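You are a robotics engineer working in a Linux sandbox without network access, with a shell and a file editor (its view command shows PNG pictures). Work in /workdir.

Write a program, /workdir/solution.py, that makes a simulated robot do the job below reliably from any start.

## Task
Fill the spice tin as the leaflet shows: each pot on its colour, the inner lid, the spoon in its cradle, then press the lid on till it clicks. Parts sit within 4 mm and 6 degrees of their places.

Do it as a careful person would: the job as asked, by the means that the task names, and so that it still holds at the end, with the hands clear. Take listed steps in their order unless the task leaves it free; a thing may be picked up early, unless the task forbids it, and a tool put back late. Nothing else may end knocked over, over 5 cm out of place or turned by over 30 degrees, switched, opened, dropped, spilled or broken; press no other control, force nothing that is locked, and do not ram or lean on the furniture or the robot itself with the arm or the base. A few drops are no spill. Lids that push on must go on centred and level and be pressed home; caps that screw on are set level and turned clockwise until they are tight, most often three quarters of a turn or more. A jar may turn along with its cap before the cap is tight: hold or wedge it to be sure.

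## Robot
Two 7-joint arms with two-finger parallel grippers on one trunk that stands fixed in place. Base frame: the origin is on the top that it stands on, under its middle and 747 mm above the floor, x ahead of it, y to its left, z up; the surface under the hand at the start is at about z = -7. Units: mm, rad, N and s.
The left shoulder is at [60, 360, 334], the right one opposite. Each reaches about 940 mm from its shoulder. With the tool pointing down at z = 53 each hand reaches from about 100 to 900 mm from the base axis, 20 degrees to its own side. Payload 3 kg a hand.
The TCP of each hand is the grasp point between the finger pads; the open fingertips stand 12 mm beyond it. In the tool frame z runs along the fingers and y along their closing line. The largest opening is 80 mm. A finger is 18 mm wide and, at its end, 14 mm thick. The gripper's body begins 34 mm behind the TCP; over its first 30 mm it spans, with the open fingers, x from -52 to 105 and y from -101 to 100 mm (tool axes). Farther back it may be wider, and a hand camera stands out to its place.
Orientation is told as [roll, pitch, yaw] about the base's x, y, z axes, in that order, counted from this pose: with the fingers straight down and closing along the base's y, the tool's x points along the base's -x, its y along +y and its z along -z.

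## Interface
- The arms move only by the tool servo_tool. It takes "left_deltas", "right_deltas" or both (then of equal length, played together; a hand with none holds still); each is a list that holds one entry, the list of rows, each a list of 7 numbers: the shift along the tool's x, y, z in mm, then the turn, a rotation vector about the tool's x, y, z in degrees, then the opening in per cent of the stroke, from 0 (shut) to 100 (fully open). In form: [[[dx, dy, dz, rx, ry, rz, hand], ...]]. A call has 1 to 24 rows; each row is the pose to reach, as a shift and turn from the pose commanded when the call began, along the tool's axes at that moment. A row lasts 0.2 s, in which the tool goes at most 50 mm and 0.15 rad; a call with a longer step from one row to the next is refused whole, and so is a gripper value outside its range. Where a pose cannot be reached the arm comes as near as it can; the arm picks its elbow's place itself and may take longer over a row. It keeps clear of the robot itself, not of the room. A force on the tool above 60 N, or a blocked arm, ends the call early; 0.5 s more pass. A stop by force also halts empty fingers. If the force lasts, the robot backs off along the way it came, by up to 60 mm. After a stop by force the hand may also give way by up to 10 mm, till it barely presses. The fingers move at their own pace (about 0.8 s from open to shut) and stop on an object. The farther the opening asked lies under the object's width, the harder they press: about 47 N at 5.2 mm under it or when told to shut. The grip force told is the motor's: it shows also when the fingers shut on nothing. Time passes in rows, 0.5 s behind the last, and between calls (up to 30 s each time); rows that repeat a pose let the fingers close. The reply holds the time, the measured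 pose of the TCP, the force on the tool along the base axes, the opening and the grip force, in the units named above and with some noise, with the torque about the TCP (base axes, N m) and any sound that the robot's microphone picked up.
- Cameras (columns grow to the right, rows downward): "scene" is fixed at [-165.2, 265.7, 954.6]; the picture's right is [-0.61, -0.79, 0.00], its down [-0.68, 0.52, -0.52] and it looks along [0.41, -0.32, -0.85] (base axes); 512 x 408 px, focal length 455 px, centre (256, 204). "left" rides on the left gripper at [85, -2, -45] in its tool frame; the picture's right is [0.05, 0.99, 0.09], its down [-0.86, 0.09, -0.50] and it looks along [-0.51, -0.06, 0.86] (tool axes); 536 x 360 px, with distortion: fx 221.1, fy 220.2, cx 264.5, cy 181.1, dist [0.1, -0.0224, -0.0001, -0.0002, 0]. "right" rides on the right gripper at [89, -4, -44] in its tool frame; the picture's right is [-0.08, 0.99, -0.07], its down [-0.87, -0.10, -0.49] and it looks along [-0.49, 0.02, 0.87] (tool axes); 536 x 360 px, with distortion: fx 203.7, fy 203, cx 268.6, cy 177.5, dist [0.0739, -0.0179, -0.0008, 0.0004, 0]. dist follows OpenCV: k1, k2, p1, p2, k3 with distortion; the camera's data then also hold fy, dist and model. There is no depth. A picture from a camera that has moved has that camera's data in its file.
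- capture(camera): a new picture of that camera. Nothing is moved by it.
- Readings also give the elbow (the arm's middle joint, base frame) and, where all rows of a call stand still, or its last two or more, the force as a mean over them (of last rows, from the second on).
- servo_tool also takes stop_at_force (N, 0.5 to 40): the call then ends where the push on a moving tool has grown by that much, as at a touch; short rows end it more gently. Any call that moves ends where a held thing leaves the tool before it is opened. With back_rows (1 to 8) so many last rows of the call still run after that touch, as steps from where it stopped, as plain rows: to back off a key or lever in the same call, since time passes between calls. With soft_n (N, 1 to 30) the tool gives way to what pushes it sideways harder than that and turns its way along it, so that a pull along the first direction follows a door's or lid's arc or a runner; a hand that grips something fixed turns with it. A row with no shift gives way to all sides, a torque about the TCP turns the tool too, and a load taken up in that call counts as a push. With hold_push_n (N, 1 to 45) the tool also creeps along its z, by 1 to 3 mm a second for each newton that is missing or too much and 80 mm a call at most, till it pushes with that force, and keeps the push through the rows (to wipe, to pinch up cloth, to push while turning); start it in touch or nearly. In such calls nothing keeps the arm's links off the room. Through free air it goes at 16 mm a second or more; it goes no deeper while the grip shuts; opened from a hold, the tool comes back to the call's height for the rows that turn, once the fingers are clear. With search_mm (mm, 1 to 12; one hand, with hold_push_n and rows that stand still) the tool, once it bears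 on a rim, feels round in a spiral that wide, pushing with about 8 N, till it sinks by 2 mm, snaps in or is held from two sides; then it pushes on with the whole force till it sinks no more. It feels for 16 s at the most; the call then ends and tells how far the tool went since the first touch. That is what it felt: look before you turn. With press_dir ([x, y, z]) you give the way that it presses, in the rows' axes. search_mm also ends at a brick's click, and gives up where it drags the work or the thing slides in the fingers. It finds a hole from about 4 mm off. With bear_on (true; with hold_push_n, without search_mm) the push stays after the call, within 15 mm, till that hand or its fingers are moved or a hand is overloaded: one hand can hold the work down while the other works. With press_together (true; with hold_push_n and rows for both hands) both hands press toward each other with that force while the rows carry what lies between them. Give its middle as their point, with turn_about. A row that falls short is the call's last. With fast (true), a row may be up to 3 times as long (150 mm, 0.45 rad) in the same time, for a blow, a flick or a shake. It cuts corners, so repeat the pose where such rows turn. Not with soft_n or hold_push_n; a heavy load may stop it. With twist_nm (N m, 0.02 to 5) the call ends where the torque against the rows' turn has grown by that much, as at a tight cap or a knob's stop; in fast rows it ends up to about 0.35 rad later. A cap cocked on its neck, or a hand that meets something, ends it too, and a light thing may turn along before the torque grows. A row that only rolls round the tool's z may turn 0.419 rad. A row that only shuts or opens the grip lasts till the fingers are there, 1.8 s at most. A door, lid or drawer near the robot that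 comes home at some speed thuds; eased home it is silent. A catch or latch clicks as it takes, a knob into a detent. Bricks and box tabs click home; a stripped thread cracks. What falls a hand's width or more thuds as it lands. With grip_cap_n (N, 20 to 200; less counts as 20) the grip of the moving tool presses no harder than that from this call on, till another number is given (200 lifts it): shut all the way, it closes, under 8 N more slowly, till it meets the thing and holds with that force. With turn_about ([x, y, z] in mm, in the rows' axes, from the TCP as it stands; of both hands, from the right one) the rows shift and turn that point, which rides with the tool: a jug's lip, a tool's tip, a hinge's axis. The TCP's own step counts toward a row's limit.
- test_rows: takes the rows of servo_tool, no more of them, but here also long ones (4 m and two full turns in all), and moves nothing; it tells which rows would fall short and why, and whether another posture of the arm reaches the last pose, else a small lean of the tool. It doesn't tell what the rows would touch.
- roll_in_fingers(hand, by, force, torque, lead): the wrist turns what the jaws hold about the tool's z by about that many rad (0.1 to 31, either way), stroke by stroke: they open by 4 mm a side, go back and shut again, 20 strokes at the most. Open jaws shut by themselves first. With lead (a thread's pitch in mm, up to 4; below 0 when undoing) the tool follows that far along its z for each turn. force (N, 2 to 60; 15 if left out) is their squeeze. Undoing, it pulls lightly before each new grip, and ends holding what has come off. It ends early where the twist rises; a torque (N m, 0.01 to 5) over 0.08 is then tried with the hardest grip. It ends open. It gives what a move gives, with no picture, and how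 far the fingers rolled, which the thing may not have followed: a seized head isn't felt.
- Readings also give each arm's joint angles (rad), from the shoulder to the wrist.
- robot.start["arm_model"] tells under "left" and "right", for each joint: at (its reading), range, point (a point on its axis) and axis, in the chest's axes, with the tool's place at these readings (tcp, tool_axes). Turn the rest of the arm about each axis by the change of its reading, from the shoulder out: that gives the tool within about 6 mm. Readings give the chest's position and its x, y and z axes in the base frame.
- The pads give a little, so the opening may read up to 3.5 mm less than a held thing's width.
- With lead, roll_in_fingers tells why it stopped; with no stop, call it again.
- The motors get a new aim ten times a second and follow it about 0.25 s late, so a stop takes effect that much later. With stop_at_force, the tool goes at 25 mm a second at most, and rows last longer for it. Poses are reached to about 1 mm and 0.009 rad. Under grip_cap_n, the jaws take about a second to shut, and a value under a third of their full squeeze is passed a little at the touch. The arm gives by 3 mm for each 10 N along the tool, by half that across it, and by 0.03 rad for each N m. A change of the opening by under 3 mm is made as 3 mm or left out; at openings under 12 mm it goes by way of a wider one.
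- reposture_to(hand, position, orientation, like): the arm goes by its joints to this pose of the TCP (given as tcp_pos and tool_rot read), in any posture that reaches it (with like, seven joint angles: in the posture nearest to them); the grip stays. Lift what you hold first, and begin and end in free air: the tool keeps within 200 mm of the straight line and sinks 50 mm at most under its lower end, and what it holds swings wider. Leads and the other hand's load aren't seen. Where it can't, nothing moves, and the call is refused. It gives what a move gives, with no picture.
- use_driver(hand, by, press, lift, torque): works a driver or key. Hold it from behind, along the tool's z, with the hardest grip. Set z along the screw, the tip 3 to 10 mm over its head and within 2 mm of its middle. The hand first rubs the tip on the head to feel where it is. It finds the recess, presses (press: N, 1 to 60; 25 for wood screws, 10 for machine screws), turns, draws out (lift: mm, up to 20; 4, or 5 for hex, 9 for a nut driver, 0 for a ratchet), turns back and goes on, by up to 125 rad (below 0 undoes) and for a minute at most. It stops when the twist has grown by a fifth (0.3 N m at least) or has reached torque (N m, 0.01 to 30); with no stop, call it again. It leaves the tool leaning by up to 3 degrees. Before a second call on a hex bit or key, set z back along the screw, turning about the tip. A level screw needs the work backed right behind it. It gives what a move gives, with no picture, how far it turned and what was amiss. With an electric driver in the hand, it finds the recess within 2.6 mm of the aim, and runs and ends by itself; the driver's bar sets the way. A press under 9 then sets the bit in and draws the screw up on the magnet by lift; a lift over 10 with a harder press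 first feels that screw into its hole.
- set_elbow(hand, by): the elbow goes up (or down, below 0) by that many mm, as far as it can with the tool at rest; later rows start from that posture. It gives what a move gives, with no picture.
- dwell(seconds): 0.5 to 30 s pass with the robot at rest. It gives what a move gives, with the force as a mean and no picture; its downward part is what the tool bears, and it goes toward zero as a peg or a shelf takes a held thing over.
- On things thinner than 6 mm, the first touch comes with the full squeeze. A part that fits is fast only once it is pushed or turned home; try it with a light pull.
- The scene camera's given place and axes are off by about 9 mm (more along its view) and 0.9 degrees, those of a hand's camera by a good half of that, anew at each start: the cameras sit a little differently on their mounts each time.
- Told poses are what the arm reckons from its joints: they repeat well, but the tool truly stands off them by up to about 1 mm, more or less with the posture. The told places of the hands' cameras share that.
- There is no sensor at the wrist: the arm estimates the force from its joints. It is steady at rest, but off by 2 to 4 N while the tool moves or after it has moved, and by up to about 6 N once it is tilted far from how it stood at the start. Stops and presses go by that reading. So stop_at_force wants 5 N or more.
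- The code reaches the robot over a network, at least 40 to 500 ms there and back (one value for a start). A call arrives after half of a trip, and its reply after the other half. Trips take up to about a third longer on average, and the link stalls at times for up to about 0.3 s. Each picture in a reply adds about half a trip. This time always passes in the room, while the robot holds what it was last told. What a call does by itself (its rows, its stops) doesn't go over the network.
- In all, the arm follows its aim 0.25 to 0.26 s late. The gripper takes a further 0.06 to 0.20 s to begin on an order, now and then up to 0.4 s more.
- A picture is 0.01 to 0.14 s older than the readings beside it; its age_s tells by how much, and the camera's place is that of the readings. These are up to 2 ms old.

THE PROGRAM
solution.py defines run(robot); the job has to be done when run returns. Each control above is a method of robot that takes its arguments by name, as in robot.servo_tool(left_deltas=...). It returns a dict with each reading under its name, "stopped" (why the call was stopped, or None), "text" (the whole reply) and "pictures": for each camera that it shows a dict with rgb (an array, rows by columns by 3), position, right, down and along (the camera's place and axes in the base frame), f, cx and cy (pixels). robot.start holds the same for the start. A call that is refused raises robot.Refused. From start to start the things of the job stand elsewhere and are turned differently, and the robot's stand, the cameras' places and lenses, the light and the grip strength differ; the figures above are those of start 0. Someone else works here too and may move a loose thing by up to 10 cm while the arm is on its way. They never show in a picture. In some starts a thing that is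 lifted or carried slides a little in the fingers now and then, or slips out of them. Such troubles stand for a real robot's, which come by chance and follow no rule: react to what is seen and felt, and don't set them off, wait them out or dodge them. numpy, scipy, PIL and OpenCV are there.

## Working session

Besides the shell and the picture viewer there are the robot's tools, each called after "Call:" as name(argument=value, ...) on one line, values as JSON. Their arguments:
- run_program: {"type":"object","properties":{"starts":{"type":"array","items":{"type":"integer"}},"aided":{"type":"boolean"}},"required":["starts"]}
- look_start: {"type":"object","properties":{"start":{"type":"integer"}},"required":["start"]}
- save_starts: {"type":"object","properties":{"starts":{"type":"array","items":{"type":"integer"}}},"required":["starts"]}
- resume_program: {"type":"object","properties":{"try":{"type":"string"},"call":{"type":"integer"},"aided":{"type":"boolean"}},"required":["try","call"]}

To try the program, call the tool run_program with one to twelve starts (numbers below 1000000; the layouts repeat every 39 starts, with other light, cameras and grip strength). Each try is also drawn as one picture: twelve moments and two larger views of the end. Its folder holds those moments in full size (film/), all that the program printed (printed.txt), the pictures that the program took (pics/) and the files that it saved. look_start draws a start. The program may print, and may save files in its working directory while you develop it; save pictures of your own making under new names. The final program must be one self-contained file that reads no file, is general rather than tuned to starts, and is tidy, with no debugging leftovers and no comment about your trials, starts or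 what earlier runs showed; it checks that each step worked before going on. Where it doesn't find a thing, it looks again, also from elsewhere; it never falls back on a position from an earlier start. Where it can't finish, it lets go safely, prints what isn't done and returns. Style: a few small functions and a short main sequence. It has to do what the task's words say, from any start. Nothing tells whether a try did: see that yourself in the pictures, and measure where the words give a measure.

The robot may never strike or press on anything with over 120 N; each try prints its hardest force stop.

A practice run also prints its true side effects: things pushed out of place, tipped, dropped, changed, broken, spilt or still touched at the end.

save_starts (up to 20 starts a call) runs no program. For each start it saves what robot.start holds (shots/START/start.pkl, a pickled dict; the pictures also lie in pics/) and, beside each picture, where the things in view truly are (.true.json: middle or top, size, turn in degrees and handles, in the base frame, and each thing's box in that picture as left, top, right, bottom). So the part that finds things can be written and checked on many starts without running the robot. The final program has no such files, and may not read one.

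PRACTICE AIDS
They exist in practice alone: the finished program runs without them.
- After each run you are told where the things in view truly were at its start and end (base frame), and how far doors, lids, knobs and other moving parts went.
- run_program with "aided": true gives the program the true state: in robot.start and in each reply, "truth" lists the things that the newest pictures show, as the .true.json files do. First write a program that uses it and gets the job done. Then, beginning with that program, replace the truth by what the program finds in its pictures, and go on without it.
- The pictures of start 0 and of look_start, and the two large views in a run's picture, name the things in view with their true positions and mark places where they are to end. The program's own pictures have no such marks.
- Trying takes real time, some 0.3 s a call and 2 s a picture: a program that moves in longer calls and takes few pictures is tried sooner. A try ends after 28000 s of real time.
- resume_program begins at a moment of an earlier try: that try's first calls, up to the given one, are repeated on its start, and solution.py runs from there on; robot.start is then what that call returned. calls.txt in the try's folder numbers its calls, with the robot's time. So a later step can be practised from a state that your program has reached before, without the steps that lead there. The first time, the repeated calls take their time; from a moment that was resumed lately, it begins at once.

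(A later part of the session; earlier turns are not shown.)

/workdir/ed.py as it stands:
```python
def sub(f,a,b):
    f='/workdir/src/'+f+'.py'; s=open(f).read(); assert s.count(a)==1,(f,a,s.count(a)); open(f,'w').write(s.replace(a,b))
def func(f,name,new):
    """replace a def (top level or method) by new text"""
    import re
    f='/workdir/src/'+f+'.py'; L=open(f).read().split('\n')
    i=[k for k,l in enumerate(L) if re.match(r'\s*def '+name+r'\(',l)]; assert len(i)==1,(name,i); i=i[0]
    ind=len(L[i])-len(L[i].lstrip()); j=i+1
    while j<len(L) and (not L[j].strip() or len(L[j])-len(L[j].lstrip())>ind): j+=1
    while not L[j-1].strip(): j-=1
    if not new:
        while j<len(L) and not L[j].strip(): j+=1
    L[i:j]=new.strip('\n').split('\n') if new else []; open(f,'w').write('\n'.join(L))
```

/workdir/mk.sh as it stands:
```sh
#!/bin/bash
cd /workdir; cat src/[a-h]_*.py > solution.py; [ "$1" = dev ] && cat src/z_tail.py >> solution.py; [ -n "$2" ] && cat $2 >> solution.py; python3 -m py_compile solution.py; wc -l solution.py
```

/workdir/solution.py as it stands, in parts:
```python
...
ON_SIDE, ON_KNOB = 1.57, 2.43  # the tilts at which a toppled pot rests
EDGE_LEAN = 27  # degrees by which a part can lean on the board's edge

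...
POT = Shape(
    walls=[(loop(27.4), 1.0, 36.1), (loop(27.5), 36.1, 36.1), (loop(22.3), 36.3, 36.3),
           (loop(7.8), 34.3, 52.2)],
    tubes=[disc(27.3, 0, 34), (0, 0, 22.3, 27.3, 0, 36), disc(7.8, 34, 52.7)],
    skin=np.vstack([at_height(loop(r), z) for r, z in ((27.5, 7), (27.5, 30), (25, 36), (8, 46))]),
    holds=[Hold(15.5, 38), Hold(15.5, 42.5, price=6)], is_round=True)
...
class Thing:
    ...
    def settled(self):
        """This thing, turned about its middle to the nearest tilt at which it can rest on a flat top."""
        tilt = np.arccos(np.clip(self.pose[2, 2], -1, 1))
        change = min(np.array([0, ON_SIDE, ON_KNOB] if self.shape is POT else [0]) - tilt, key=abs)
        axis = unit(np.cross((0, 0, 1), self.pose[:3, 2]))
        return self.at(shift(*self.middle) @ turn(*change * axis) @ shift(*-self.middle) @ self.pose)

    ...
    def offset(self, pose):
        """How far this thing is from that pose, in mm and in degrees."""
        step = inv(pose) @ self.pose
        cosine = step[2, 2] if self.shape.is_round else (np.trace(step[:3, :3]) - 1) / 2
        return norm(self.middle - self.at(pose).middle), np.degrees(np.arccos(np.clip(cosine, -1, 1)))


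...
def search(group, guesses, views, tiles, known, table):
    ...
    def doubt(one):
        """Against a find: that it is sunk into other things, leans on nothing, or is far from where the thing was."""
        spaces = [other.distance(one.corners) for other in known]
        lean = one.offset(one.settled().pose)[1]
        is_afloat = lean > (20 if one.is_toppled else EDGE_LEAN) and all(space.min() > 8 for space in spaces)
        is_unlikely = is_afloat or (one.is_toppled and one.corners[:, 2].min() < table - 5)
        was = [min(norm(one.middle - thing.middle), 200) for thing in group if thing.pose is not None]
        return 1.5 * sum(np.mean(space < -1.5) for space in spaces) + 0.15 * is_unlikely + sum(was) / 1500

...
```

```bash
cat /tmp/bash_jobs.1000/88507c8424dd/stdout /tmp/bash_jobs.1000/88507c8424dd/stderr
```

```text
1377 solution.py
146
('027_start14', 89, 'spoon') (True, 2.3, 0, 0) (True, 0.9, 0, 0)
('027_start14', 94, 'spoon') (True, 1.5, 0, 0) (True, 1.0, 0, 0)
('027_start32', 74, 'spoon') (True, 1.3, 0, 0) (True, 0.8, 0, 0)
('029_start37', 94, 'spoon') (True, 1.8, 0, 0) (True, 14.2, 25, 0)
('030_start121', 65, 'spoon') (True, 0.5, 0, 0) (True, 0.6, 0, 0)
('030_start124', 76, 'spoon') (True, 0.7, 0, 0) (True, 0.3, 0, 0)
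('030_start124', 84, 'spoon') (True, 1.2, 0, 0) (True, 0.6, 0, 0)
('030_start124', 96, 'spoon') (True, 0.6, 0, 0) (True, 0.5, 0, 0)
('059_start1198', 80, 'black pot') (True, 7.2, 107, 21) (True, 1.2, 21, 21)
('059_start1198', 85, 'black pot') (True, 16.2, 159, 21) (True, 1.4, 21, 21)
```

```bash
cd /workdir && python3 - <<'E'
from ed import *
sub('c_see','''        lean = one.offset(one.settled().pose)[1]
        is_afloat = lean > (20 if one.is_toppled else EDGE_LEAN) and all(space.min() > 8 for space in spaces)
''','''        most_lean = EDGE_LEAN if one.shape is POT and not one.is_toppled else 20
        is_afloat = one.offset(one.settled().pose)[1] > most_lean and all(space.min() > 8 for space in spaces)
''')
sub('b_parts','degrees by which a part can lean','degrees by which a pot can lean')
E
./mk.sh; awk 'length>120' solution.py; diff tmp/solution_054.py solution.py; cp solution.py tmp/solution_060.py; cp -r src src_bak60; python3 -m pyflakes solution.py 2>&1 | head
```

```text
1377 solution.py
105a106
> EDGE_LEAN = 27  # degrees by which a pot can lean on the board's edge
414c415,417
<     if spread is not IN_HAND:
---
>     if spread is IN_HAND:  # it may have slid down between the fingers
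>         options += [(thing.at(shift(z=-drop) @ thing.pose), spread, 3, -0.03) for drop in (4, 8, 12, 16)]
>     else:
563c566
< def search(group, guesses, views, tiles, known):
---
> def search(group, guesses, views, tiles, known, table):
571c574,576
<         is_afloat = one.offset(one.settled().pose)[1] > 20 and all(space.min() > 8 for space in spaces)
---
>         most_lean = EDGE_LEAN if one.shape is POT and not one.is_toppled else 20
>         is_afloat = one.offset(one.settled().pose)[1] > most_lean and all(space.min() > 8 for space in spaces)
>         is_unlikely = is_afloat or (one.is_toppled and one.corners[:, 2].min() < table - 5)
573c578
<         return 1.5 * sum(np.mean(space < -1.5) for space in spaces) + 0.15 * is_afloat + sum(was) / 1500
---
>         return 1.5 * sum(np.mean(space < -1.5) for space in spaces) + 0.15 * is_unlikely + sum(was) / 1500
818a824,827
>     def table(self):
>         return self.layout[2, 3] - BOARD
> 
>     @property
1004c1013
<         for part, (_, pose) in search(group, guesses, views, tiling(bench.area), bench.known()).items():
---
>         for part, (_, pose) in search(group, guesses, views, tiling(bench.area), bench.known(), bench.table).items():
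1073c1082
<         finds += search([model], guesses, views, tiles, covers).values()
---
>         finds += search([model], guesses, views, tiles, covers, bench.table).values()
1213c1222
< def lower(bench, part, goal):
---
> def lower(bench, part, goal, may_circle):
1214a1224,1226
>     def is_on_well_rim():
>         return part.shape is POT and bench.is_over_tin(goal) and slack <= (arm.pose - leave)[2, 3] < slack + 10
> 
1216,1217c1228,1230
<     track(bench, part)
<     slack = (4.3 if part.shape is LID else 5) + max(0, (part.pose - as_taken)[2, 3])
---
>     is_seen = track(bench, part)
>     slide = (as_taken - part.pose)[2, 3]
>     slack = (4.3 if part.shape is LID else 5) + max(0, -slide)
1224c1237
<     for top, bottom in ((16, 8), (7, -4)):
---
>     for top, bottom in ((16, 8), (7, -4 - max(0, slide))):
1226,1228c1239,1242
<     for feeling in ({}, {"search_mm": 5}):  # a pot on its well's rim is pushed, then circled till it sinks
<         if part.shape is POT and bench.is_over_tin(goal) and slack <= (arm.pose - leave)[2, 3] < slack + 10:
<             arm.bear_down(**feeling)
---
>     if is_on_well_rim():
>         arm.bear_down()
>     if is_on_well_rim() and is_seen and may_circle:  # circling a pot that is in its well would drag the tin
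>         arm.bear_down(search_mm=5)
1251c1265
<         if lower(bench, part, shift(*nudge) @ bench.goal(part, stop)):
---
>         if lower(bench, part, shift(*nudge) @ bench.goal(part, stop), may_circle=not any(nudge)):
python3.13: No module named pyflakes
```

Call:
run_program(starts=[1205,1206,1207,1208,1209,1210,1211,1212,1213,1214,1215,1216])

```text
start 1205: the program ran to its end; ended at 587 s after 412 calls; force stops 0; side effects: none; picture: runs/060_start1205/film.png
truly, at the start (base frame, mm): yellow spice pot middle [429.0, 369.0, 34.0], turned -5.0 degrees; red spice pot middle [135.0, 506.0, 29.0], turned 70.0 degrees; green spice pot middle [329.0, 748.0, 23.0], turned 133.0 degrees; black spice pot middle [293.0, 612.0, 34.0], turned -57.0 degrees; blue spice pot middle [175.0, 651.0, 34.0], turned 174.0 degrees; orange spice pot middle [358.0, 543.0, 34.0], turned -36.0 degrees; purple spice pot middle [439.0, 630.0, 34.0], turned -146.0 degrees; flat inner lid middle [398.0, 135.0, 18.0], turned -168.0 degrees; spice tin lid middle [211.0, -100.0, 27.0], turned 109.0 degrees; leaflet middle [609.0, 294.0, 130.0], turned -87.0 degrees
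truly, at the end (base frame, mm): spice tin lid middle [295.0, 349.0, 90.0], turned 128.0 degrees; steel spice tin middle [295.0, 349.0, 44.0], turned -89.0 degrees; white prep board middle [325.0, 274.0, 7.0], turned -89.0 degrees; green t-shirt middle [403.0, -390.0, 0.0], its own corners (two of the hem, then the upper outer ends) [[256.0, -597.0, -1.0], [557.0, -591.0, 0.0], [631.0, -284.0, 1.0], [171.0, -293.0, 1.0]], the middle of its top edge [399.0, -209.0, -1.0], 100% lying open; leaflet middle [609.0, 294.0, 130.0], turned -87.0 degrees
Done: the tin is filled and its lid has clicked home.

start 1206: the program ran to its end; ended at 658 s after 405 calls; force stops 0; side effects: none; picture: runs/060_start1206/film.png
truly, at the start (base frame, mm): yellow spice pot middle [192.0, 262.0, 28.0], turned 105.0 degrees; red spice pot middle [284.0, 87.0, 28.0], turned 35.0 degrees; green spice pot middle [392.0, 187.0, 28.0], turned -13.0 degrees; black spice pot middle [335.0, 325.0, 16.0], turned 95.0 degrees; blue spice pot middle [444.0, -12.0, 28.0], turned -86.0 degrees; orange spice pot middle [432.0, 272.0, 28.0], turned 81.0 degrees; purple spice pot middle [197.0, 143.0, 28.0], turned 51.0 degrees; flat inner lid middle [425.0, -244.0, 12.0], turned 115.0 degrees; brass spice spoon middle [238.0, -264.0, 14.0], turned 97.0 degrees; spice tin lid middle [270.0, -500.0, 23.0], turned -176.0 degrees; leaflet middle [634.0, -180.0, 124.0], turned -87.0 degrees; steel spice tin middle [312.0, -66.0, 38.0], turned -88.0 degrees; white prep board middle [343.0, -139.0, 1.0], turned -88.0 degrees
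truly, at the end (base frame, mm): flat inner lid middle [310.0, -66.0, 68.0], turned -89.0 degrees; brass spice spoon middle [266.0, -67.0, 69.0], turned -89.0 degrees; spice tin lid middle [311.0, -66.0, 84.0], turned -139.0 degrees; steel spice tin middle [311.0, -66.0, 38.0], turned -88.0 degrees; white prep board middle [343.0, -139.0, 1.0], turned -88.0 degrees; white spoon middle [491.0, 849.0, 1.0], turned -88.0 degrees; wooden tasting tray middle [503.0, 856.0, 1.0], turned -103.0 degrees; leaflet middle [634.0, -180.0, 124.0], turned -87.0 degrees; blue ramekin middle [596.0, 884.0, 16.0], turned -88.0 degrees
Mishap with the lid: the right arm stopped: stopped in row 10 (right hand): the held thing left the tool; the commanded pose is now the measured one.
Done: the tin is filled and its lid has clicked home.

start 1207: the program ran to its end; ended at 618 s after 429 calls; force stops 0; side effects: none; picture: runs/060_start1207/film.png
truly, at the start (base frame, mm): yellow spice pot middle [347.0, 346.0, 20.0], turned 7.0 degrees; red spice pot middle [324.0, 87.0, 31.0], turned -62.0 degrees; green spice pot middle [467.0, -43.0, 31.0], turned -180.0 degrees; black spice pot middle [191.0, 129.0, 31.0], turned -139.0 degrees; blue spice pot middle [221.0, 207.0, 31.0], turned -12.0 degrees; orange spice pot middle [424.0, 249.0, 31.0], turned 15.0 degrees; purple spice pot middle [357.0, 195.0, 31.0], turned -12.0 degrees; flat inner lid middle [438.0, -265.0, 13.0], turned -115.0 degrees; brass spice spoon middle [231.0, -272.0, 12.0], turned -66.0 degrees; spice tin lid middle [266.0, -545.0, 23.0], turned 152.0 degrees; leaflet middle [633.0, -206.0, 126.0], turned -83.0 degrees; white prep board middle [346.0, -138.0, 2.0], turned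 -84.0 degrees; steel spice tin middle [310.0, -66.0, 42.0], turned -84.0 degrees
truly, at the end (base frame, mm): flat inner lid middle [310.0, -65.0, 75.0], turned -84.0 degrees; brass spice spoon middle [262.0, -71.0, 75.0], turned -83.0 degrees; spice tin lid middle [311.0, -65.0, 92.0], turned -159.0 degrees; steel spice tin middle [311.0, -65.0, 42.0], turned -83.0 degrees; white prep board middle [347.0, -138.0, 2.0], turned -84.0 degrees; wooden tasting tray middle [437.0, 843.0, 2.0], turned -83.0 degrees; leaflet middle [633.0, -206.0, 126.0], turned -83.0 degrees
Mishap with the spoon: the fingers missed the spoon.
Done: the tin is filled and its lid has clicked home.

start 1208: the program ran to its end; ended at 488 s after 375 calls; force stops 0; side effects: none; picture: runs/060_start1208/film.png
truly, at the start (base frame, mm): yellow spice pot middle [235.0, 80.0, 33.0], turned -44.0 degrees; red spice pot middle [354.0, 262.0, 33.0], turned -144.0 degrees; green spice pot middle [469.0, 233.0, 33.0], turned -174.0 degrees; black spice pot middle [459.0, 40.0, 33.0], turned -108.0 degrees; blue spice pot middle [449.0, -74.0, 33.0], turned 25.0 degrees; orange spice pot middle [351.0, 161.0, 33.0], turned 50.0 degrees; purple spice pot middle [250.0, 239.0, 33.0], turned 106.0 degrees; flat inner lid middle [347.0, -323.0, 15.0], turned 179.0 degrees; brass spice spoon middle [197.0, -281.0, 17.0], turned 84.0 degrees; spice tin lid middle [229.0, -555.0, 28.0], turned -5.0 degrees; leaflet middle [606.0, -191.0, 126.0], turned -96.0 degrees; white prep board middle [323.0, -164.0, 3.0], turned -96.0 degrees; steel spice tin middle [301.0, -82.0, 43.0], turned -96.0 degrees
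truly, at the end (base frame, mm): flat inner lid middle [301.0, -82.0, 76.0], turned -96.0 degrees; brass spice spoon middle [251.0, -75.0, 77.0], turned -96.0 degrees; spice tin lid middle [300.0, -82.0, 93.0], turned 58.0 degrees; steel spice tin middle [300.0, -82.0, 43.0], turned -96.0 degrees; white prep board middle [323.0, -164.0, 3.0], turned -96.0 degrees; wooden tasting tray middle [622.0, 753.0, 3.0], turned -91.0 degrees; white spoon middle [611.0, 744.0, 3.0], turned -76.0 degrees; leaflet middle [606.0, -191.0, 126.0], turned -96.0 degrees; blue ramekin middle [716.0, 818.0, 19.0], turned -96.0 degrees
Done: the tin is filled and its lid has clicked home.

start 1209: the program ran to its end; ended at 538 s after 393 calls; force stops 0; side effects: none; picture: runs/060_start1209/film.png
truly, at the start (base frame, mm): yellow spice pot middle [266.0, 57.0, 33.0], turned -82.0 degrees; red spice pot middle [343.0, 222.0, 33.0], turned 108.0 degrees; green spice pot middle [206.0, 200.0, 33.0], turned -145.0 degrees; black spice pot middle [373.0, 127.0, 33.0], turned 120.0 degrees; blue spice pot middle [491.0, 21.0, 33.0], turned -176.0 degrees; orange spice pot middle [469.0, 185.0, 33.0], turned 12.0 degrees; purple spice pot middle [372.0, 312.0, 22.0], turned 144.0 degrees; flat inner lid middle [421.0, -303.0, 14.0], turned 163.0 degrees; brass spice spoon middle [260.0, -284.0, 16.0], turned -88.0 degrees; spice tin lid middle [268.0, -535.0, 25.0], turned 90.0 degrees; leaflet middle [654.0, -156.0, 126.0], turned -88.0 degrees; white prep board middle [362.0, -157.0, 2.0], turned -88.0 degrees; steel spice tin middle [331.0, -82.0, 44.0], turned -88.0 degrees
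truly, at the end (base frame, mm): yellow spice pot middle [392.0, -115.0, 37.0], turned -82.0 degrees; red spice pot middle [389.0, -46.0, 37.0], turned 37.0 degrees; orange spice pot middle [333.0, -151.0, 37.0], turned -43.0 degrees; purple spice pot middle [331.0, -83.0, 37.0], turned 144.0 degrees; flat inner lid middle [331.0, -83.0, 79.0], turned -89.0 degrees; brass spice spoon middle [279.0, -83.0, 80.0], turned -88.0 degrees; spice tin lid middle [331.0, -83.0, 97.0], turned 146.0 degrees; steel spice tin middle [331.0, -83.0, 44.0], turned -88.0 degrees; white prep board middle [362.0, -157.0, 2.0], turned -88.0 degrees; white spoon middle [510.0, 835.0, 4.0], turned -76.0 degrees; wooden tasting tray middle [520.0, 845.0, 4.0], turned -91.0 degrees; leaflet middle [654.0, -156.0, 126.0], turned -88.0 degrees
Mishap with the green pot: the right arm stopped: stopped in row 5 (right hand): the held thing left the tool; the commanded pose is now the measured one.
Done: the tin is filled and its lid has clicked home.

start 1210: the program ran to its end; ended at 596 s after 368 calls; force stops 0; side effects: none; picture: runs/060_start1210/film.png
truly, at the start (base frame, mm): yellow spice pot middle [274.0, 180.0, 28.0], turned -112.0 degrees; red spice pot middle [468.0, 126.0, 28.0], turned -164.0 degrees; green spice pot middle [172.0, 235.0, 28.0], turned -84.0 degrees; black spice pot middle [296.0, 309.0, 17.0], turned -14.0 degrees; blue spice pot middle [410.0, 326.0, 17.0], turned -75.0 degrees; orange spice pot middle [256.0, 114.0, 28.0], turned -155.0 degrees; purple spice pot middle [465.0, 21.0, 28.0], turned 56.0 degrees; flat inner lid middle [396.0, -262.0, 12.0], turned -13.0 degrees; brass spice spoon middle [216.0, -268.0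, 13.0], turned -90.0 degrees; spice tin lid middle [276.0, -489.0, 24.0], turned -178.0 degrees; leaflet middle [612.0, -151.0, 124.0], turned -89.0 degrees; white prep board middle [328.0, -144.0, 0.0], turned -90.0 degrees
truly, at the end (base frame, mm): yellow spice pot middle [352.0, -99.0, 32.0], turned -108.0 degrees; red spice pot middle [351.0, -37.0, 32.0], turned 73.0 degrees; orange spice pot middle [297.0, -131.0, 32.0], turned -159.0 degrees; purple spice pot middle [298.0, -69.0, 32.0], turned 28.0 degrees; flat inner lid middle [297.0, -68.0, 70.0], turned -90.0 degrees; brass spice spoon middle [250.0, -68.0, 71.0], turned -91.0 degrees; spice tin lid middle [297.0, -68.0, 86.0], turned -118.0 degrees; steel spice tin middle [297.0, -68.0, 39.0], turned -90.0 degrees; white prep board middle [328.0, -144.0, 0.0], turned -90.0 degrees; wooden tasting tray middle [543.0, 850.0, 1.0], turned -93.0 degrees; leaflet middle [612.0, -151.0, 124.0], turned -89.0 degrees; blue ramekin middle [618.0, 871.0, 16.0], turned -90.0 degrees
Done: the tin is filled and its lid has clicked home.

start 1211: the program ran to its end; ended at 512 s after 400 calls; force stops 0; side effects: none; picture: runs/060_start1211/film.png
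truly, at the start (base frame, mm): yellow spice pot middle [409.0, 351.0, 22.0], turned 87.0 degrees; red spice pot middle [135.0, 57.0, 29.0], turned 7.0 degrees; green spice pot middle [436.0, 72.0, 34.0], turned -70.0 degrees; black spice pot middle [283.0, 293.0, 29.0], turned -165.0 degrees; blue spice pot middle [402.0, 143.0, 34.0], turned 80.0 degrees; orange spice pot middle [135.0, 152.0, 30.0], turned -3.0 degrees; purple spice pot middle [298.0, 160.0, 34.0], turned -11.0 degrees; flat inner lid middle [412.0, -259.0, 17.0], turned 141.0 degrees; brass spice spoon middle [225.0, -260.0, 19.0], turned -87.0 degrees; spice tin lid middle [287.0, -456.0, 30.0], turned -126.0 degrees; leaflet middle [613.0, -121.0, 129.0], turned -88.0 degrees; white prep board middle [325.0, -134.0, 5.0], turned -87.0 degrees; steel spice tin middle [293.0, -61.0, 45.0], turned -87.0 degrees
truly, at the end (base frame, mm): purple spice pot middle [293.0, -60.0, 38.0], turned -14.0 degrees; flat inner lid middle [294.0, -58.0, 77.0], turned -87.0 degrees; brass spice spoon middle [245.0, -63.0, 78.0], turned -88.0 degrees; spice tin lid middle [293.0, -60.0, 94.0], turned -82.0 degrees; steel spice tin middle [293.0, -60.0, 45.0], turned -87.0 degrees; white prep board middle [325.0, -134.0, 5.0], turned -87.0 degrees; leaflet middle [613.0, -121.0, 129.0], turned -88.0 degrees; white spoon middle [456.0, 866.0, 6.0], turned -81.0 degrees; wooden tasting tray middle [466.0, 875.0, 6.0], turned -96.0 degrees; blue ramekin middle [563.0, 893.0, 21.0], turned -87.0 degrees
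Mishap with the orange pot: the way to the orange pot has changed.
Done: the tin is filled and its lid has clicked home.

start 1212: the program ran to its end; ended at 485 s after 363 calls; force stops 0; side effects: none; picture: runs/060_start1212/film.png
truly, at the start (base frame, mm): yellow spice pot middle [402.0, 720.0, 32.0], turned -82.0 degrees; red spice pot middle [455.0, 568.0, 32.0], turned -105.0 degrees; green spice pot middle [474.0, 467.0, 32.0], turned 22.0 degrees; black spice pot middle [346.0, 606.0, 32.0], turned -68.0 degrees; blue spice pot middle [467.0, 673.0, 32.0], turned 105.0 degrees; orange spice pot middle [145.0, 639.0, 27.0], turned 149.0 degrees; purple spice pot middle [189.0, 554.0, 32.0], turned -19.0 degrees; flat inner lid middle [432.0, 186.0, 14.0], turned 64.0 degrees; brass spice spoon middle [250.0, 178.0, 15.0], turned -86.0 degrees; spice tin lid middle [247.0, -93.0, 24.0], turned -43.0 degrees; leaflet middle [632.0, 327.0, 126.0], turned -86.0 degrees
truly, at the end (base frame, mm): spice tin lid middle [316.0, 383.0, 95.0], turned 12.0 degrees; steel spice tin middle [316.0, 383.0, 43.0], turned -86.0 degrees; white prep board middle [348.0, 308.0, 2.0], turned -86.0 degrees; green t-shirt middle [457.0, -351.0, -4.0], its own corners (two of the hem, then the upper outer ends) [[320.0, -565.0, -5.0], [620.0, -546.0, -4.0], [680.0, -235.0, -4.0], [220.0, -265.0, -4.0]], the middle of its top edge [445.0, -171.0, -5.0], 100% lying open; leaflet middle [632.0, 327.0, 126.0], turned -86.0 degrees
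Done: the tin is filled and its lid has clicked home.

start 1213: the program ran to its end; ended at 569 s after 402 calls; force stops 0; side effects: none; picture: runs/060_start1213/film.png
truly, at the start (base frame, mm): yellow spice pot middle [346.0, 306.0, 20.0], turned 33.0 degrees; red spice pot middle [209.0, 146.0, 31.0], turned -100.0 degrees; green spice pot middle [450.0, 294.0, 20.0], turned -6.0 degrees; black spice pot middle [294.0, 197.0, 31.0], turned 114.0 degrees; blue spice pot middle [527.0, 176.0, 31.0], turned 56.0 degrees; orange spice pot middle [343.0, 131.0, 31.0], turned 105.0 degrees; purple spice pot middle [401.0, 202.0, 31.0], turned -11.0 degrees; flat inner lid middle [399.0, -309.0, 12.0], turned -47.0 degrees; brass spice spoon middle [210.0, -290.0, 13.0], turned -95.0 degrees; spice tin lid middle [189.0, -564.0, 23.0], turned -178.0 degrees; leaflet middle [619.0, -202.0, 124.0], turned -95.0 degrees; steel spice tin middle [312.0, -98.0, 42.0], turned -95.0 degrees; white prep board middle [335.0, -177.0, 0.0], turned -95.0 degrees
truly, at the end (base frame, mm): flat inner lid middle [313.0, -99.0, 77.0], turned -95.0 degrees; brass spice spoon middle [261.0, -93.0, 78.0], turned -95.0 degrees; spice tin lid middle [312.0, -98.0, 95.0], turned -96.0 degrees; steel spice tin middle [312.0, -98.0, 42.0], turned -95.0 degrees; white prep board middle [335.0, -177.0, 0.0], turned -95.0 degrees; leaflet middle [619.0, -202.0, 124.0], turned -95.0 degrees
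Done: the tin is filled and its lid has clicked home.

start 1214: the program ran to its end; ended at 589 s after 413 calls; force stops 0; side effects: none; picture: runs/060_start1214/film.png
truly, at the start (base frame, mm): yellow spice pot middle [421.0, 461.0, 37.0], turned 69.0 degrees; red spice pot middle [481.0, 344.0, 37.0], turned 127.0 degrees; green spice pot middle [499.0, 248.0, 37.0], turned -51.0 degrees; black spice pot middle [285.0, 486.0, 37.0], turned 103.0 degrees; blue spice pot middle [501.0, 553.0, 25.0], turned -71.0 degrees; orange spice pot middle [294.0, 371.0, 37.0], turned 58.0 degrees; purple spice pot middle [389.0, 550.0, 25.0], turned 85.0 degrees; flat inner lid middle [422.0, -40.0, 20.0], turned 17.0 degrees; brass spice spoon middle [245.0, -29.0, 22.0], turned -95.0 degrees; spice tin lid middle [260.0, -221.0, 33.0], turned -100.0 degrees; leaflet middle [649.0, 57.0, 132.0], turned -95.0 degrees; steel spice tin middle [345.0, 161.0, 47.0], turned -95.0 degrees; white prep board middle [366.0, 83.0, 9.0], turned -95.0 degrees
truly, at the end (base frame, mm): spice tin lid middle [345.0, 162.0, 94.0], turned -105.0 degrees; steel spice tin middle [345.0, 162.0, 47.0], turned -96.0 degrees; white prep board middle [366.0, 83.0, 9.0], turned -95.0 degrees; green t-shirt middle [369.0, -585.0, 2.0], its own corners (two of the hem, then the upper outer ends) [[199.0, -775.0, 2.0], [499.0, -803.0, 2.0], [607.0, -506.0, 3.0], [149.0, -463.0, 3.0]], the middle of its top edge [385.0, -406.0, 2.0], 100% lying open; leaflet middle [649.0, 57.0, 132.0], turned -95.0 degrees
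Mishap with the orange pot: the way to the orange pot has changed.
Mishap with the orange pot: the right arm stopped: stopped in row 4 (right hand): the held thing left the tool; the commanded pose is now the measured one.
Done: the tin is filled and its lid has clicked home.

start 1215: the program ran to its end; ended at 472 s after 374 calls; force stops 0; side effects: none; picture: runs/060_start1215/film.png
truly, at the start (base frame, mm): yellow spice pot middle [497.0, 271.0, 26.0], turned 14.0 degrees; red spice pot middle [367.0, 200.0, 26.0], turned -47.0 degrees; green spice pot middle [500.0, 177.0, 26.0], turned -16.0 degrees; black spice pot middle [349.0, 331.0, 15.0], turned 141.0 degrees; blue spice pot middle [520.0, 89.0, 26.0], turned -31.0 degrees; orange spice pot middle [198.0, 174.0, 21.0], turned 133.0 degrees; purple spice pot middle [281.0, 179.0, 26.0], turned -163.0 degrees; flat inner lid middle [438.0, -216.0, 10.0], turned -63.0 degrees; brass spice spoon middle [261.0, -233.0, 12.0], turned -92.0 degrees; spice tin lid middle [289.0, -526.0, 20.0], turned -1.0 degrees; leaflet middle [662.0, -107.0, 123.0], turned -92.0 degrees; white prep board middle [375.0, -115.0, -1.0], turned -92.0 degrees; steel spice tin middle [348.0, -40.0, 36.0], turned -92.0 degrees
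truly, at the end (base frame, mm): flat inner lid middle [346.0, -40.0, 67.0], turned -92.0 degrees; brass spice spoon middle [302.0, -38.0, 67.0], turned -91.0 degrees; spice tin lid middle [347.0, -41.0, 82.0], turned 31.0 degrees; steel spice tin middle [347.0, -41.0, 36.0], turned -92.0 degrees; white prep board middle [375.0, -115.0, -1.0], turned -92.0 degrees; wooden tasting tray middle [601.0, 839.0, 1.0], turned -90.0 degrees; leaflet middle [662.0, -107.0, 123.0], turned -92.0 degrees
Done: the tin is filled and its lid has clicked home.

start 1216: the program ran to its end; ended at 549 s after 403 calls; force stops 0; side effects: none; picture: runs/060_start1216/film.png
truly, at the start (base frame, mm): yellow spice pot middle [207.0, 209.0, 34.0], turned 124.0 degrees; red spice pot middle [361.0, 97.0, 34.0], turned 25.0 degrees; green spice pot middle [312.0, 288.0, 22.0], turned 147.0 degrees; black spice pot middle [474.0, 60.0, 34.0], turned 138.0 degrees; blue spice pot middle [439.0, -83.0, 34.0], turned -58.0 degrees; orange spice pot middle [215.0, 101.0, 34.0], turned 14.0 degrees; purple spice pot middle [461.0, 287.0, 22.0], turned 40.0 degrees; flat inner lid middle [353.0, -307.0, 16.0], turned 127.0 degrees; brass spice spoon middle [194.0, -290.0, 17.0], turned -94.0 degrees; spice tin lid middle [223.0, -594.0, 27.0], turned 134.0 degrees; leaflet middle [593.0, -197.0, 127.0], turned -94.0 degrees; steel spice tin middle [287.0, -102.0, 45.0], turned -94.0 degrees; white prep board middle [309.0, -177.0, 4.0], turned -94.0 degrees
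truly, at the end (base frame, mm): flat inner lid middle [287.0, -102.0, 78.0], turned -95.0 degrees; brass spice spoon middle [236.0, -97.0, 79.0], turned -95.0 degrees; spice tin lid middle [286.0, -102.0, 96.0], turned 169.0 degrees; steel spice tin middle [286.0, -102.0, 45.0], turned -94.0 degrees; white prep board middle [309.0, -177.0, 4.0], turned -94.0 degrees; wooden tasting tray middle [576.0, 818.0, 4.0], turned -90.0 degrees; leaflet middle [593.0, -197.0, 127.0], turned -94.0 degrees
Done: the tin is filled and its lid has clicked home.
```

```bash
cd /workdir && python3 tmp/sheet.py 060 >/dev/null && python3 tmp/chk.py 060
```

```text
060_start1205 4 fit [0.9 0.7 0.9] | inner +1.0 deg 1.4 mm | spoon -0.2 deg, 2.1 mm (tin) 1.0 mm (cradle)
060_start1206 4 fit [0.8 0.7 0.8] | inner -1.4 deg 0.5 mm | spoon -3.2 deg, 1.4 mm (tin) 0.8 mm (cradle)
060_start1207 1 fit [0.9 0.7 0.9] | inner -0.5 deg 1.5 mm | spoon -1.1 deg, 1.8 mm (tin) 1.2 mm (cradle)
060_start1208 4 fit [0.8 0.7 0.8] | inner -0.6 deg 0.8 mm | spoon -0.5 deg, 1.2 mm (tin) 1.6 mm (cradle)
060_start1209 4 fit [0.8 0.7 0.8] | inner -1.0 deg 0.6 mm | spoon -0.3 deg, 1.8 mm (tin) 0.5 mm (cradle)
060_start1210 4 fit [0.8 0.7 0.7] | inner -0.5 deg 1.0 mm | spoon -0.6 deg, 1.5 mm (tin) 0.6 mm (cradle)
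060_start1211 1 fit [0.8 0.7 0.7] | inner -0.5 deg 2.7 mm | spoon -1.3 deg, 1.3 mm (tin) 1.8 mm (cradle)
060_start1212 4 fit [0.9 0.7 0.7] | inner -0.6 deg 0.8 mm | spoon -0.9 deg, 0.8 mm (tin) 1.4 mm (cradle)
060_start1213 not measured
060_start1214 1 fit [0.8 0.7 0.7] | inner +0.3 deg 1.2 mm | spoon -0.0 deg, 0.4 mm (tin) 0.7 mm (cradle)
060_start1215 3 fit [0.8 0.7 0.7] | inner -1.1 deg 1.2 mm | spoon -1.4 deg, 1.8 mm (tin) 0.5 mm (cradle)
060_start1216 4 fit [0.8 0.7 0.8] | inner -1.2 deg 0.5 mm | spoon -0.9 deg, 0.9 mm (tin) 0.7 mm (cradle)
```

View /workdir/tmp/sheet_060.png

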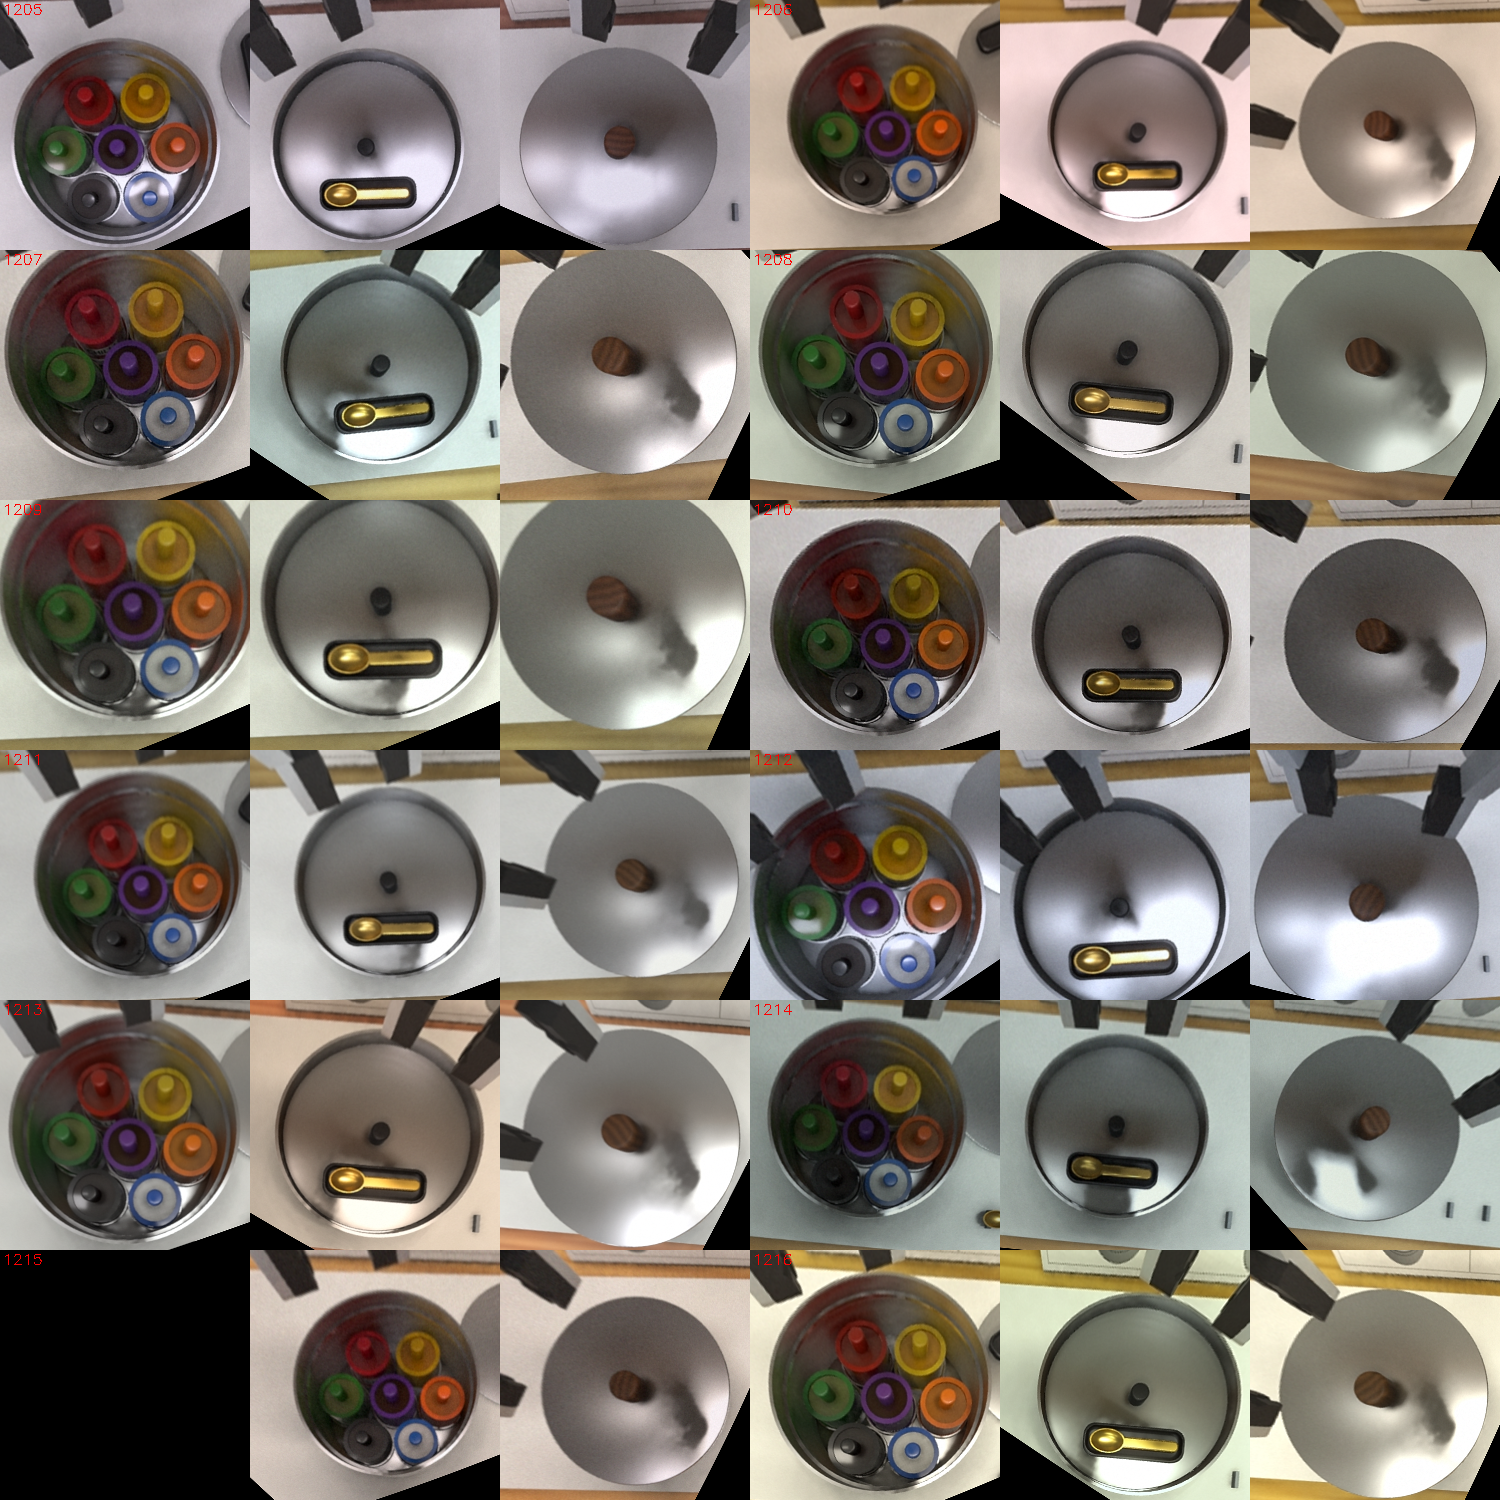

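Call:
run_program(starts=[1217,1218,1219,1220,1221,1222,1223,1224,1225,1226,1227,1228])

```text
start 1217: the simulator could not run this start; take another

start 1218: the simulator could not run this start; take another

start 1219: the simulator could not run this start; take another

start 1220: the simulator could not run this start; take another

start 1221: the simulator could not run this start; take another

start 1222: the simulator could not run this start; take another

start 1223: the simulator could not run this start; take another

start 1224: the simulator could not run this start; take another

start 1225: the simulator could not run this start; take another

start 1226: the simulator could not run this start; take another

start 1227: the simulator could not run this start; take another

start 1228: the simulator could not run this start; take another
```

```bash
cd /workdir && python3 tmp/sheet.py 061 >/dev/null && python3 tmp/chk.py 061
```

```text
061_start1217 not measured
061_start1218 not measured
061_start1219 not measured
061_start1220 not measured
061_start1221 not measured
061_start1222 not measured
061_start1223 not measured
061_start1224 not measured
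061_start1225 not measured
061_start1226 not measured
061_start1227 not measured
061_start1228 not measuredTraceback (most recent call last):
  File "/workdir/tmp/chk.py", line 43, in <module>
    tiles+=[0*tiles[0]]*(-len(tiles)%3)
              ~~~~~^^^
IndexError: list index out of range
```

View /workdir/tmp/sheet_061.png

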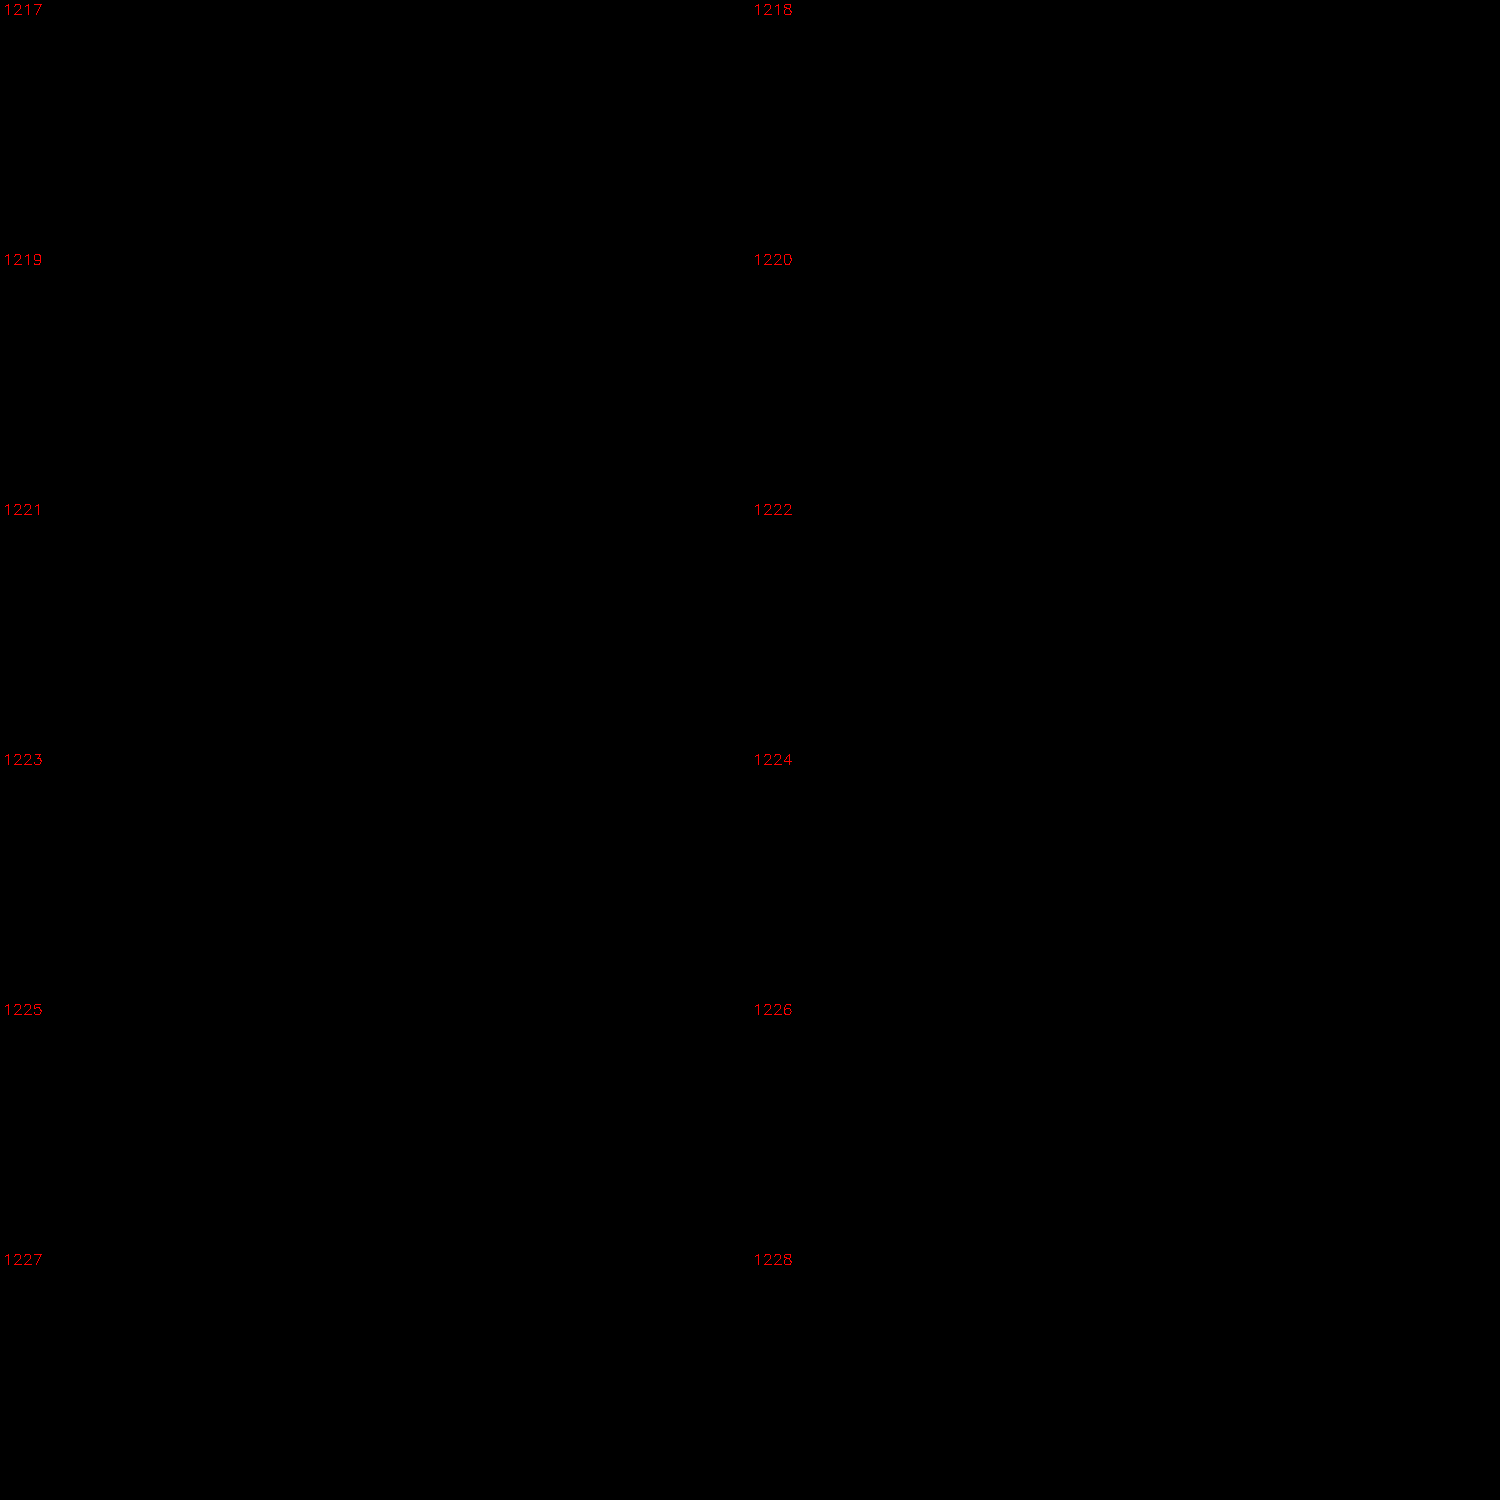

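```bash
cd /workdir; ls -d runs/06* ; ls -la runs/061_* 2>/dev/null | head -30; df -h /workdir /tmp; cmp solution.py tmp/solution_060.py && echo same; wc -l solution.py; du -sh runs; free -m; ps aux --sort=-%cpu | head -5
```

```text
runs/060_start1205
runs/060_start1206
runs/060_start1207
runs/060_start1208
runs/060_start1209
runs/060_start1210
runs/060_start1211
runs/060_start1212
runs/060_start1213
runs/060_start1214
runs/060_start1215
runs/060_start1216
runs/061_start1217
runs/061_start1218
runs/061_start1219
runs/061_start1220
runs/061_start1221
runs/061_start1222
runs/061_start1223
runs/061_start1224
runs/061_start1225
runs/061_start1226
runs/061_start1227
runs/061_start1228
runs/061_start1217:
total 92
drwxr-xr-x   4 agent agent  4096 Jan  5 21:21 .
drwxr-xr-x 315 agent agent 12288 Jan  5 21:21 ..
drwxr-xr-x   2 agent agent  4096 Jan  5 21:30 .link
drwxr-xr-x   2 agent agent  4096 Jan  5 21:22 pics
-rw-r--r--   1 agent agent     0 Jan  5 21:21 printed.txt
-rw-r--r--   1 agent agent 68602 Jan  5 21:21 solution.py

runs/061_start1218:
total 92
drwxr-xr-x   4 agent agent  4096 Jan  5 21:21 .
drwxr-xr-x 315 agent agent 12288 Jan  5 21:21 ..
drwxr-xr-x   2 agent agent  4096 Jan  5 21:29 .link
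drwxr-xr-x   2 agent agent  4096 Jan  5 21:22 pics
-rw-r--r--   1 agent agent     0 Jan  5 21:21 printed.txt
-rw-r--r--   1 agent agent 68602 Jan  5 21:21 solution.py

runs/061_start1219:
total 92
drwxr-xr-x   4 agent agent  4096 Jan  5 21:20 .
drwxr-xr-x 315 agent agent 12288 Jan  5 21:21 ..
drwxr-xr-x   2 agent agent  4096 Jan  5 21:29 .link
drwxr-xr-x   2 agent agent  4096 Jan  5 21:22 pics
-rw-r--r--   1 agent agent     0 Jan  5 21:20 printed.txt
-rw-r--r--   1 agent agent 68602 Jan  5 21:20 solution.py

runs/061_start1220:
total 92
drwxr-xr-x   4 agent agent  4096 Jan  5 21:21 .
Filesystem      Size  Used Avail Use% Mounted on
/dev/vda        252G   13G   69G  16% /
/dev/vda        252G   13G   69G  16% /
same
1377 solution.py
11G	runs
               total        used        free      shared  buff/cache   available
Mem:            3983         417        3395          13         443        3565
Swap:              0           0           0
USER       PID %CPU %MEM    VSZ   RSS TTY      STAT START   TIME COMMAND
agent    19303  8.0  0.0   5792  3052 ?        S    21:30   0:00 bash /dev/fd/3
root     13494  0.5  0.0      0     0 ?        I    14:20   2:11 [kdamond.0]
root         1  0.4  0.3  67304 14524 ?        S<Ll Jan04   6:12 /process_api --firecracker-init --addr 0.0.0.0:2024 --max-ws-buffer-size 32768 --block-local-connections --log-vsock-port 5002 --control-vsock-port 5001 --listen-vsock-port 2024 --tcp-readiness-only --auth-required
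```

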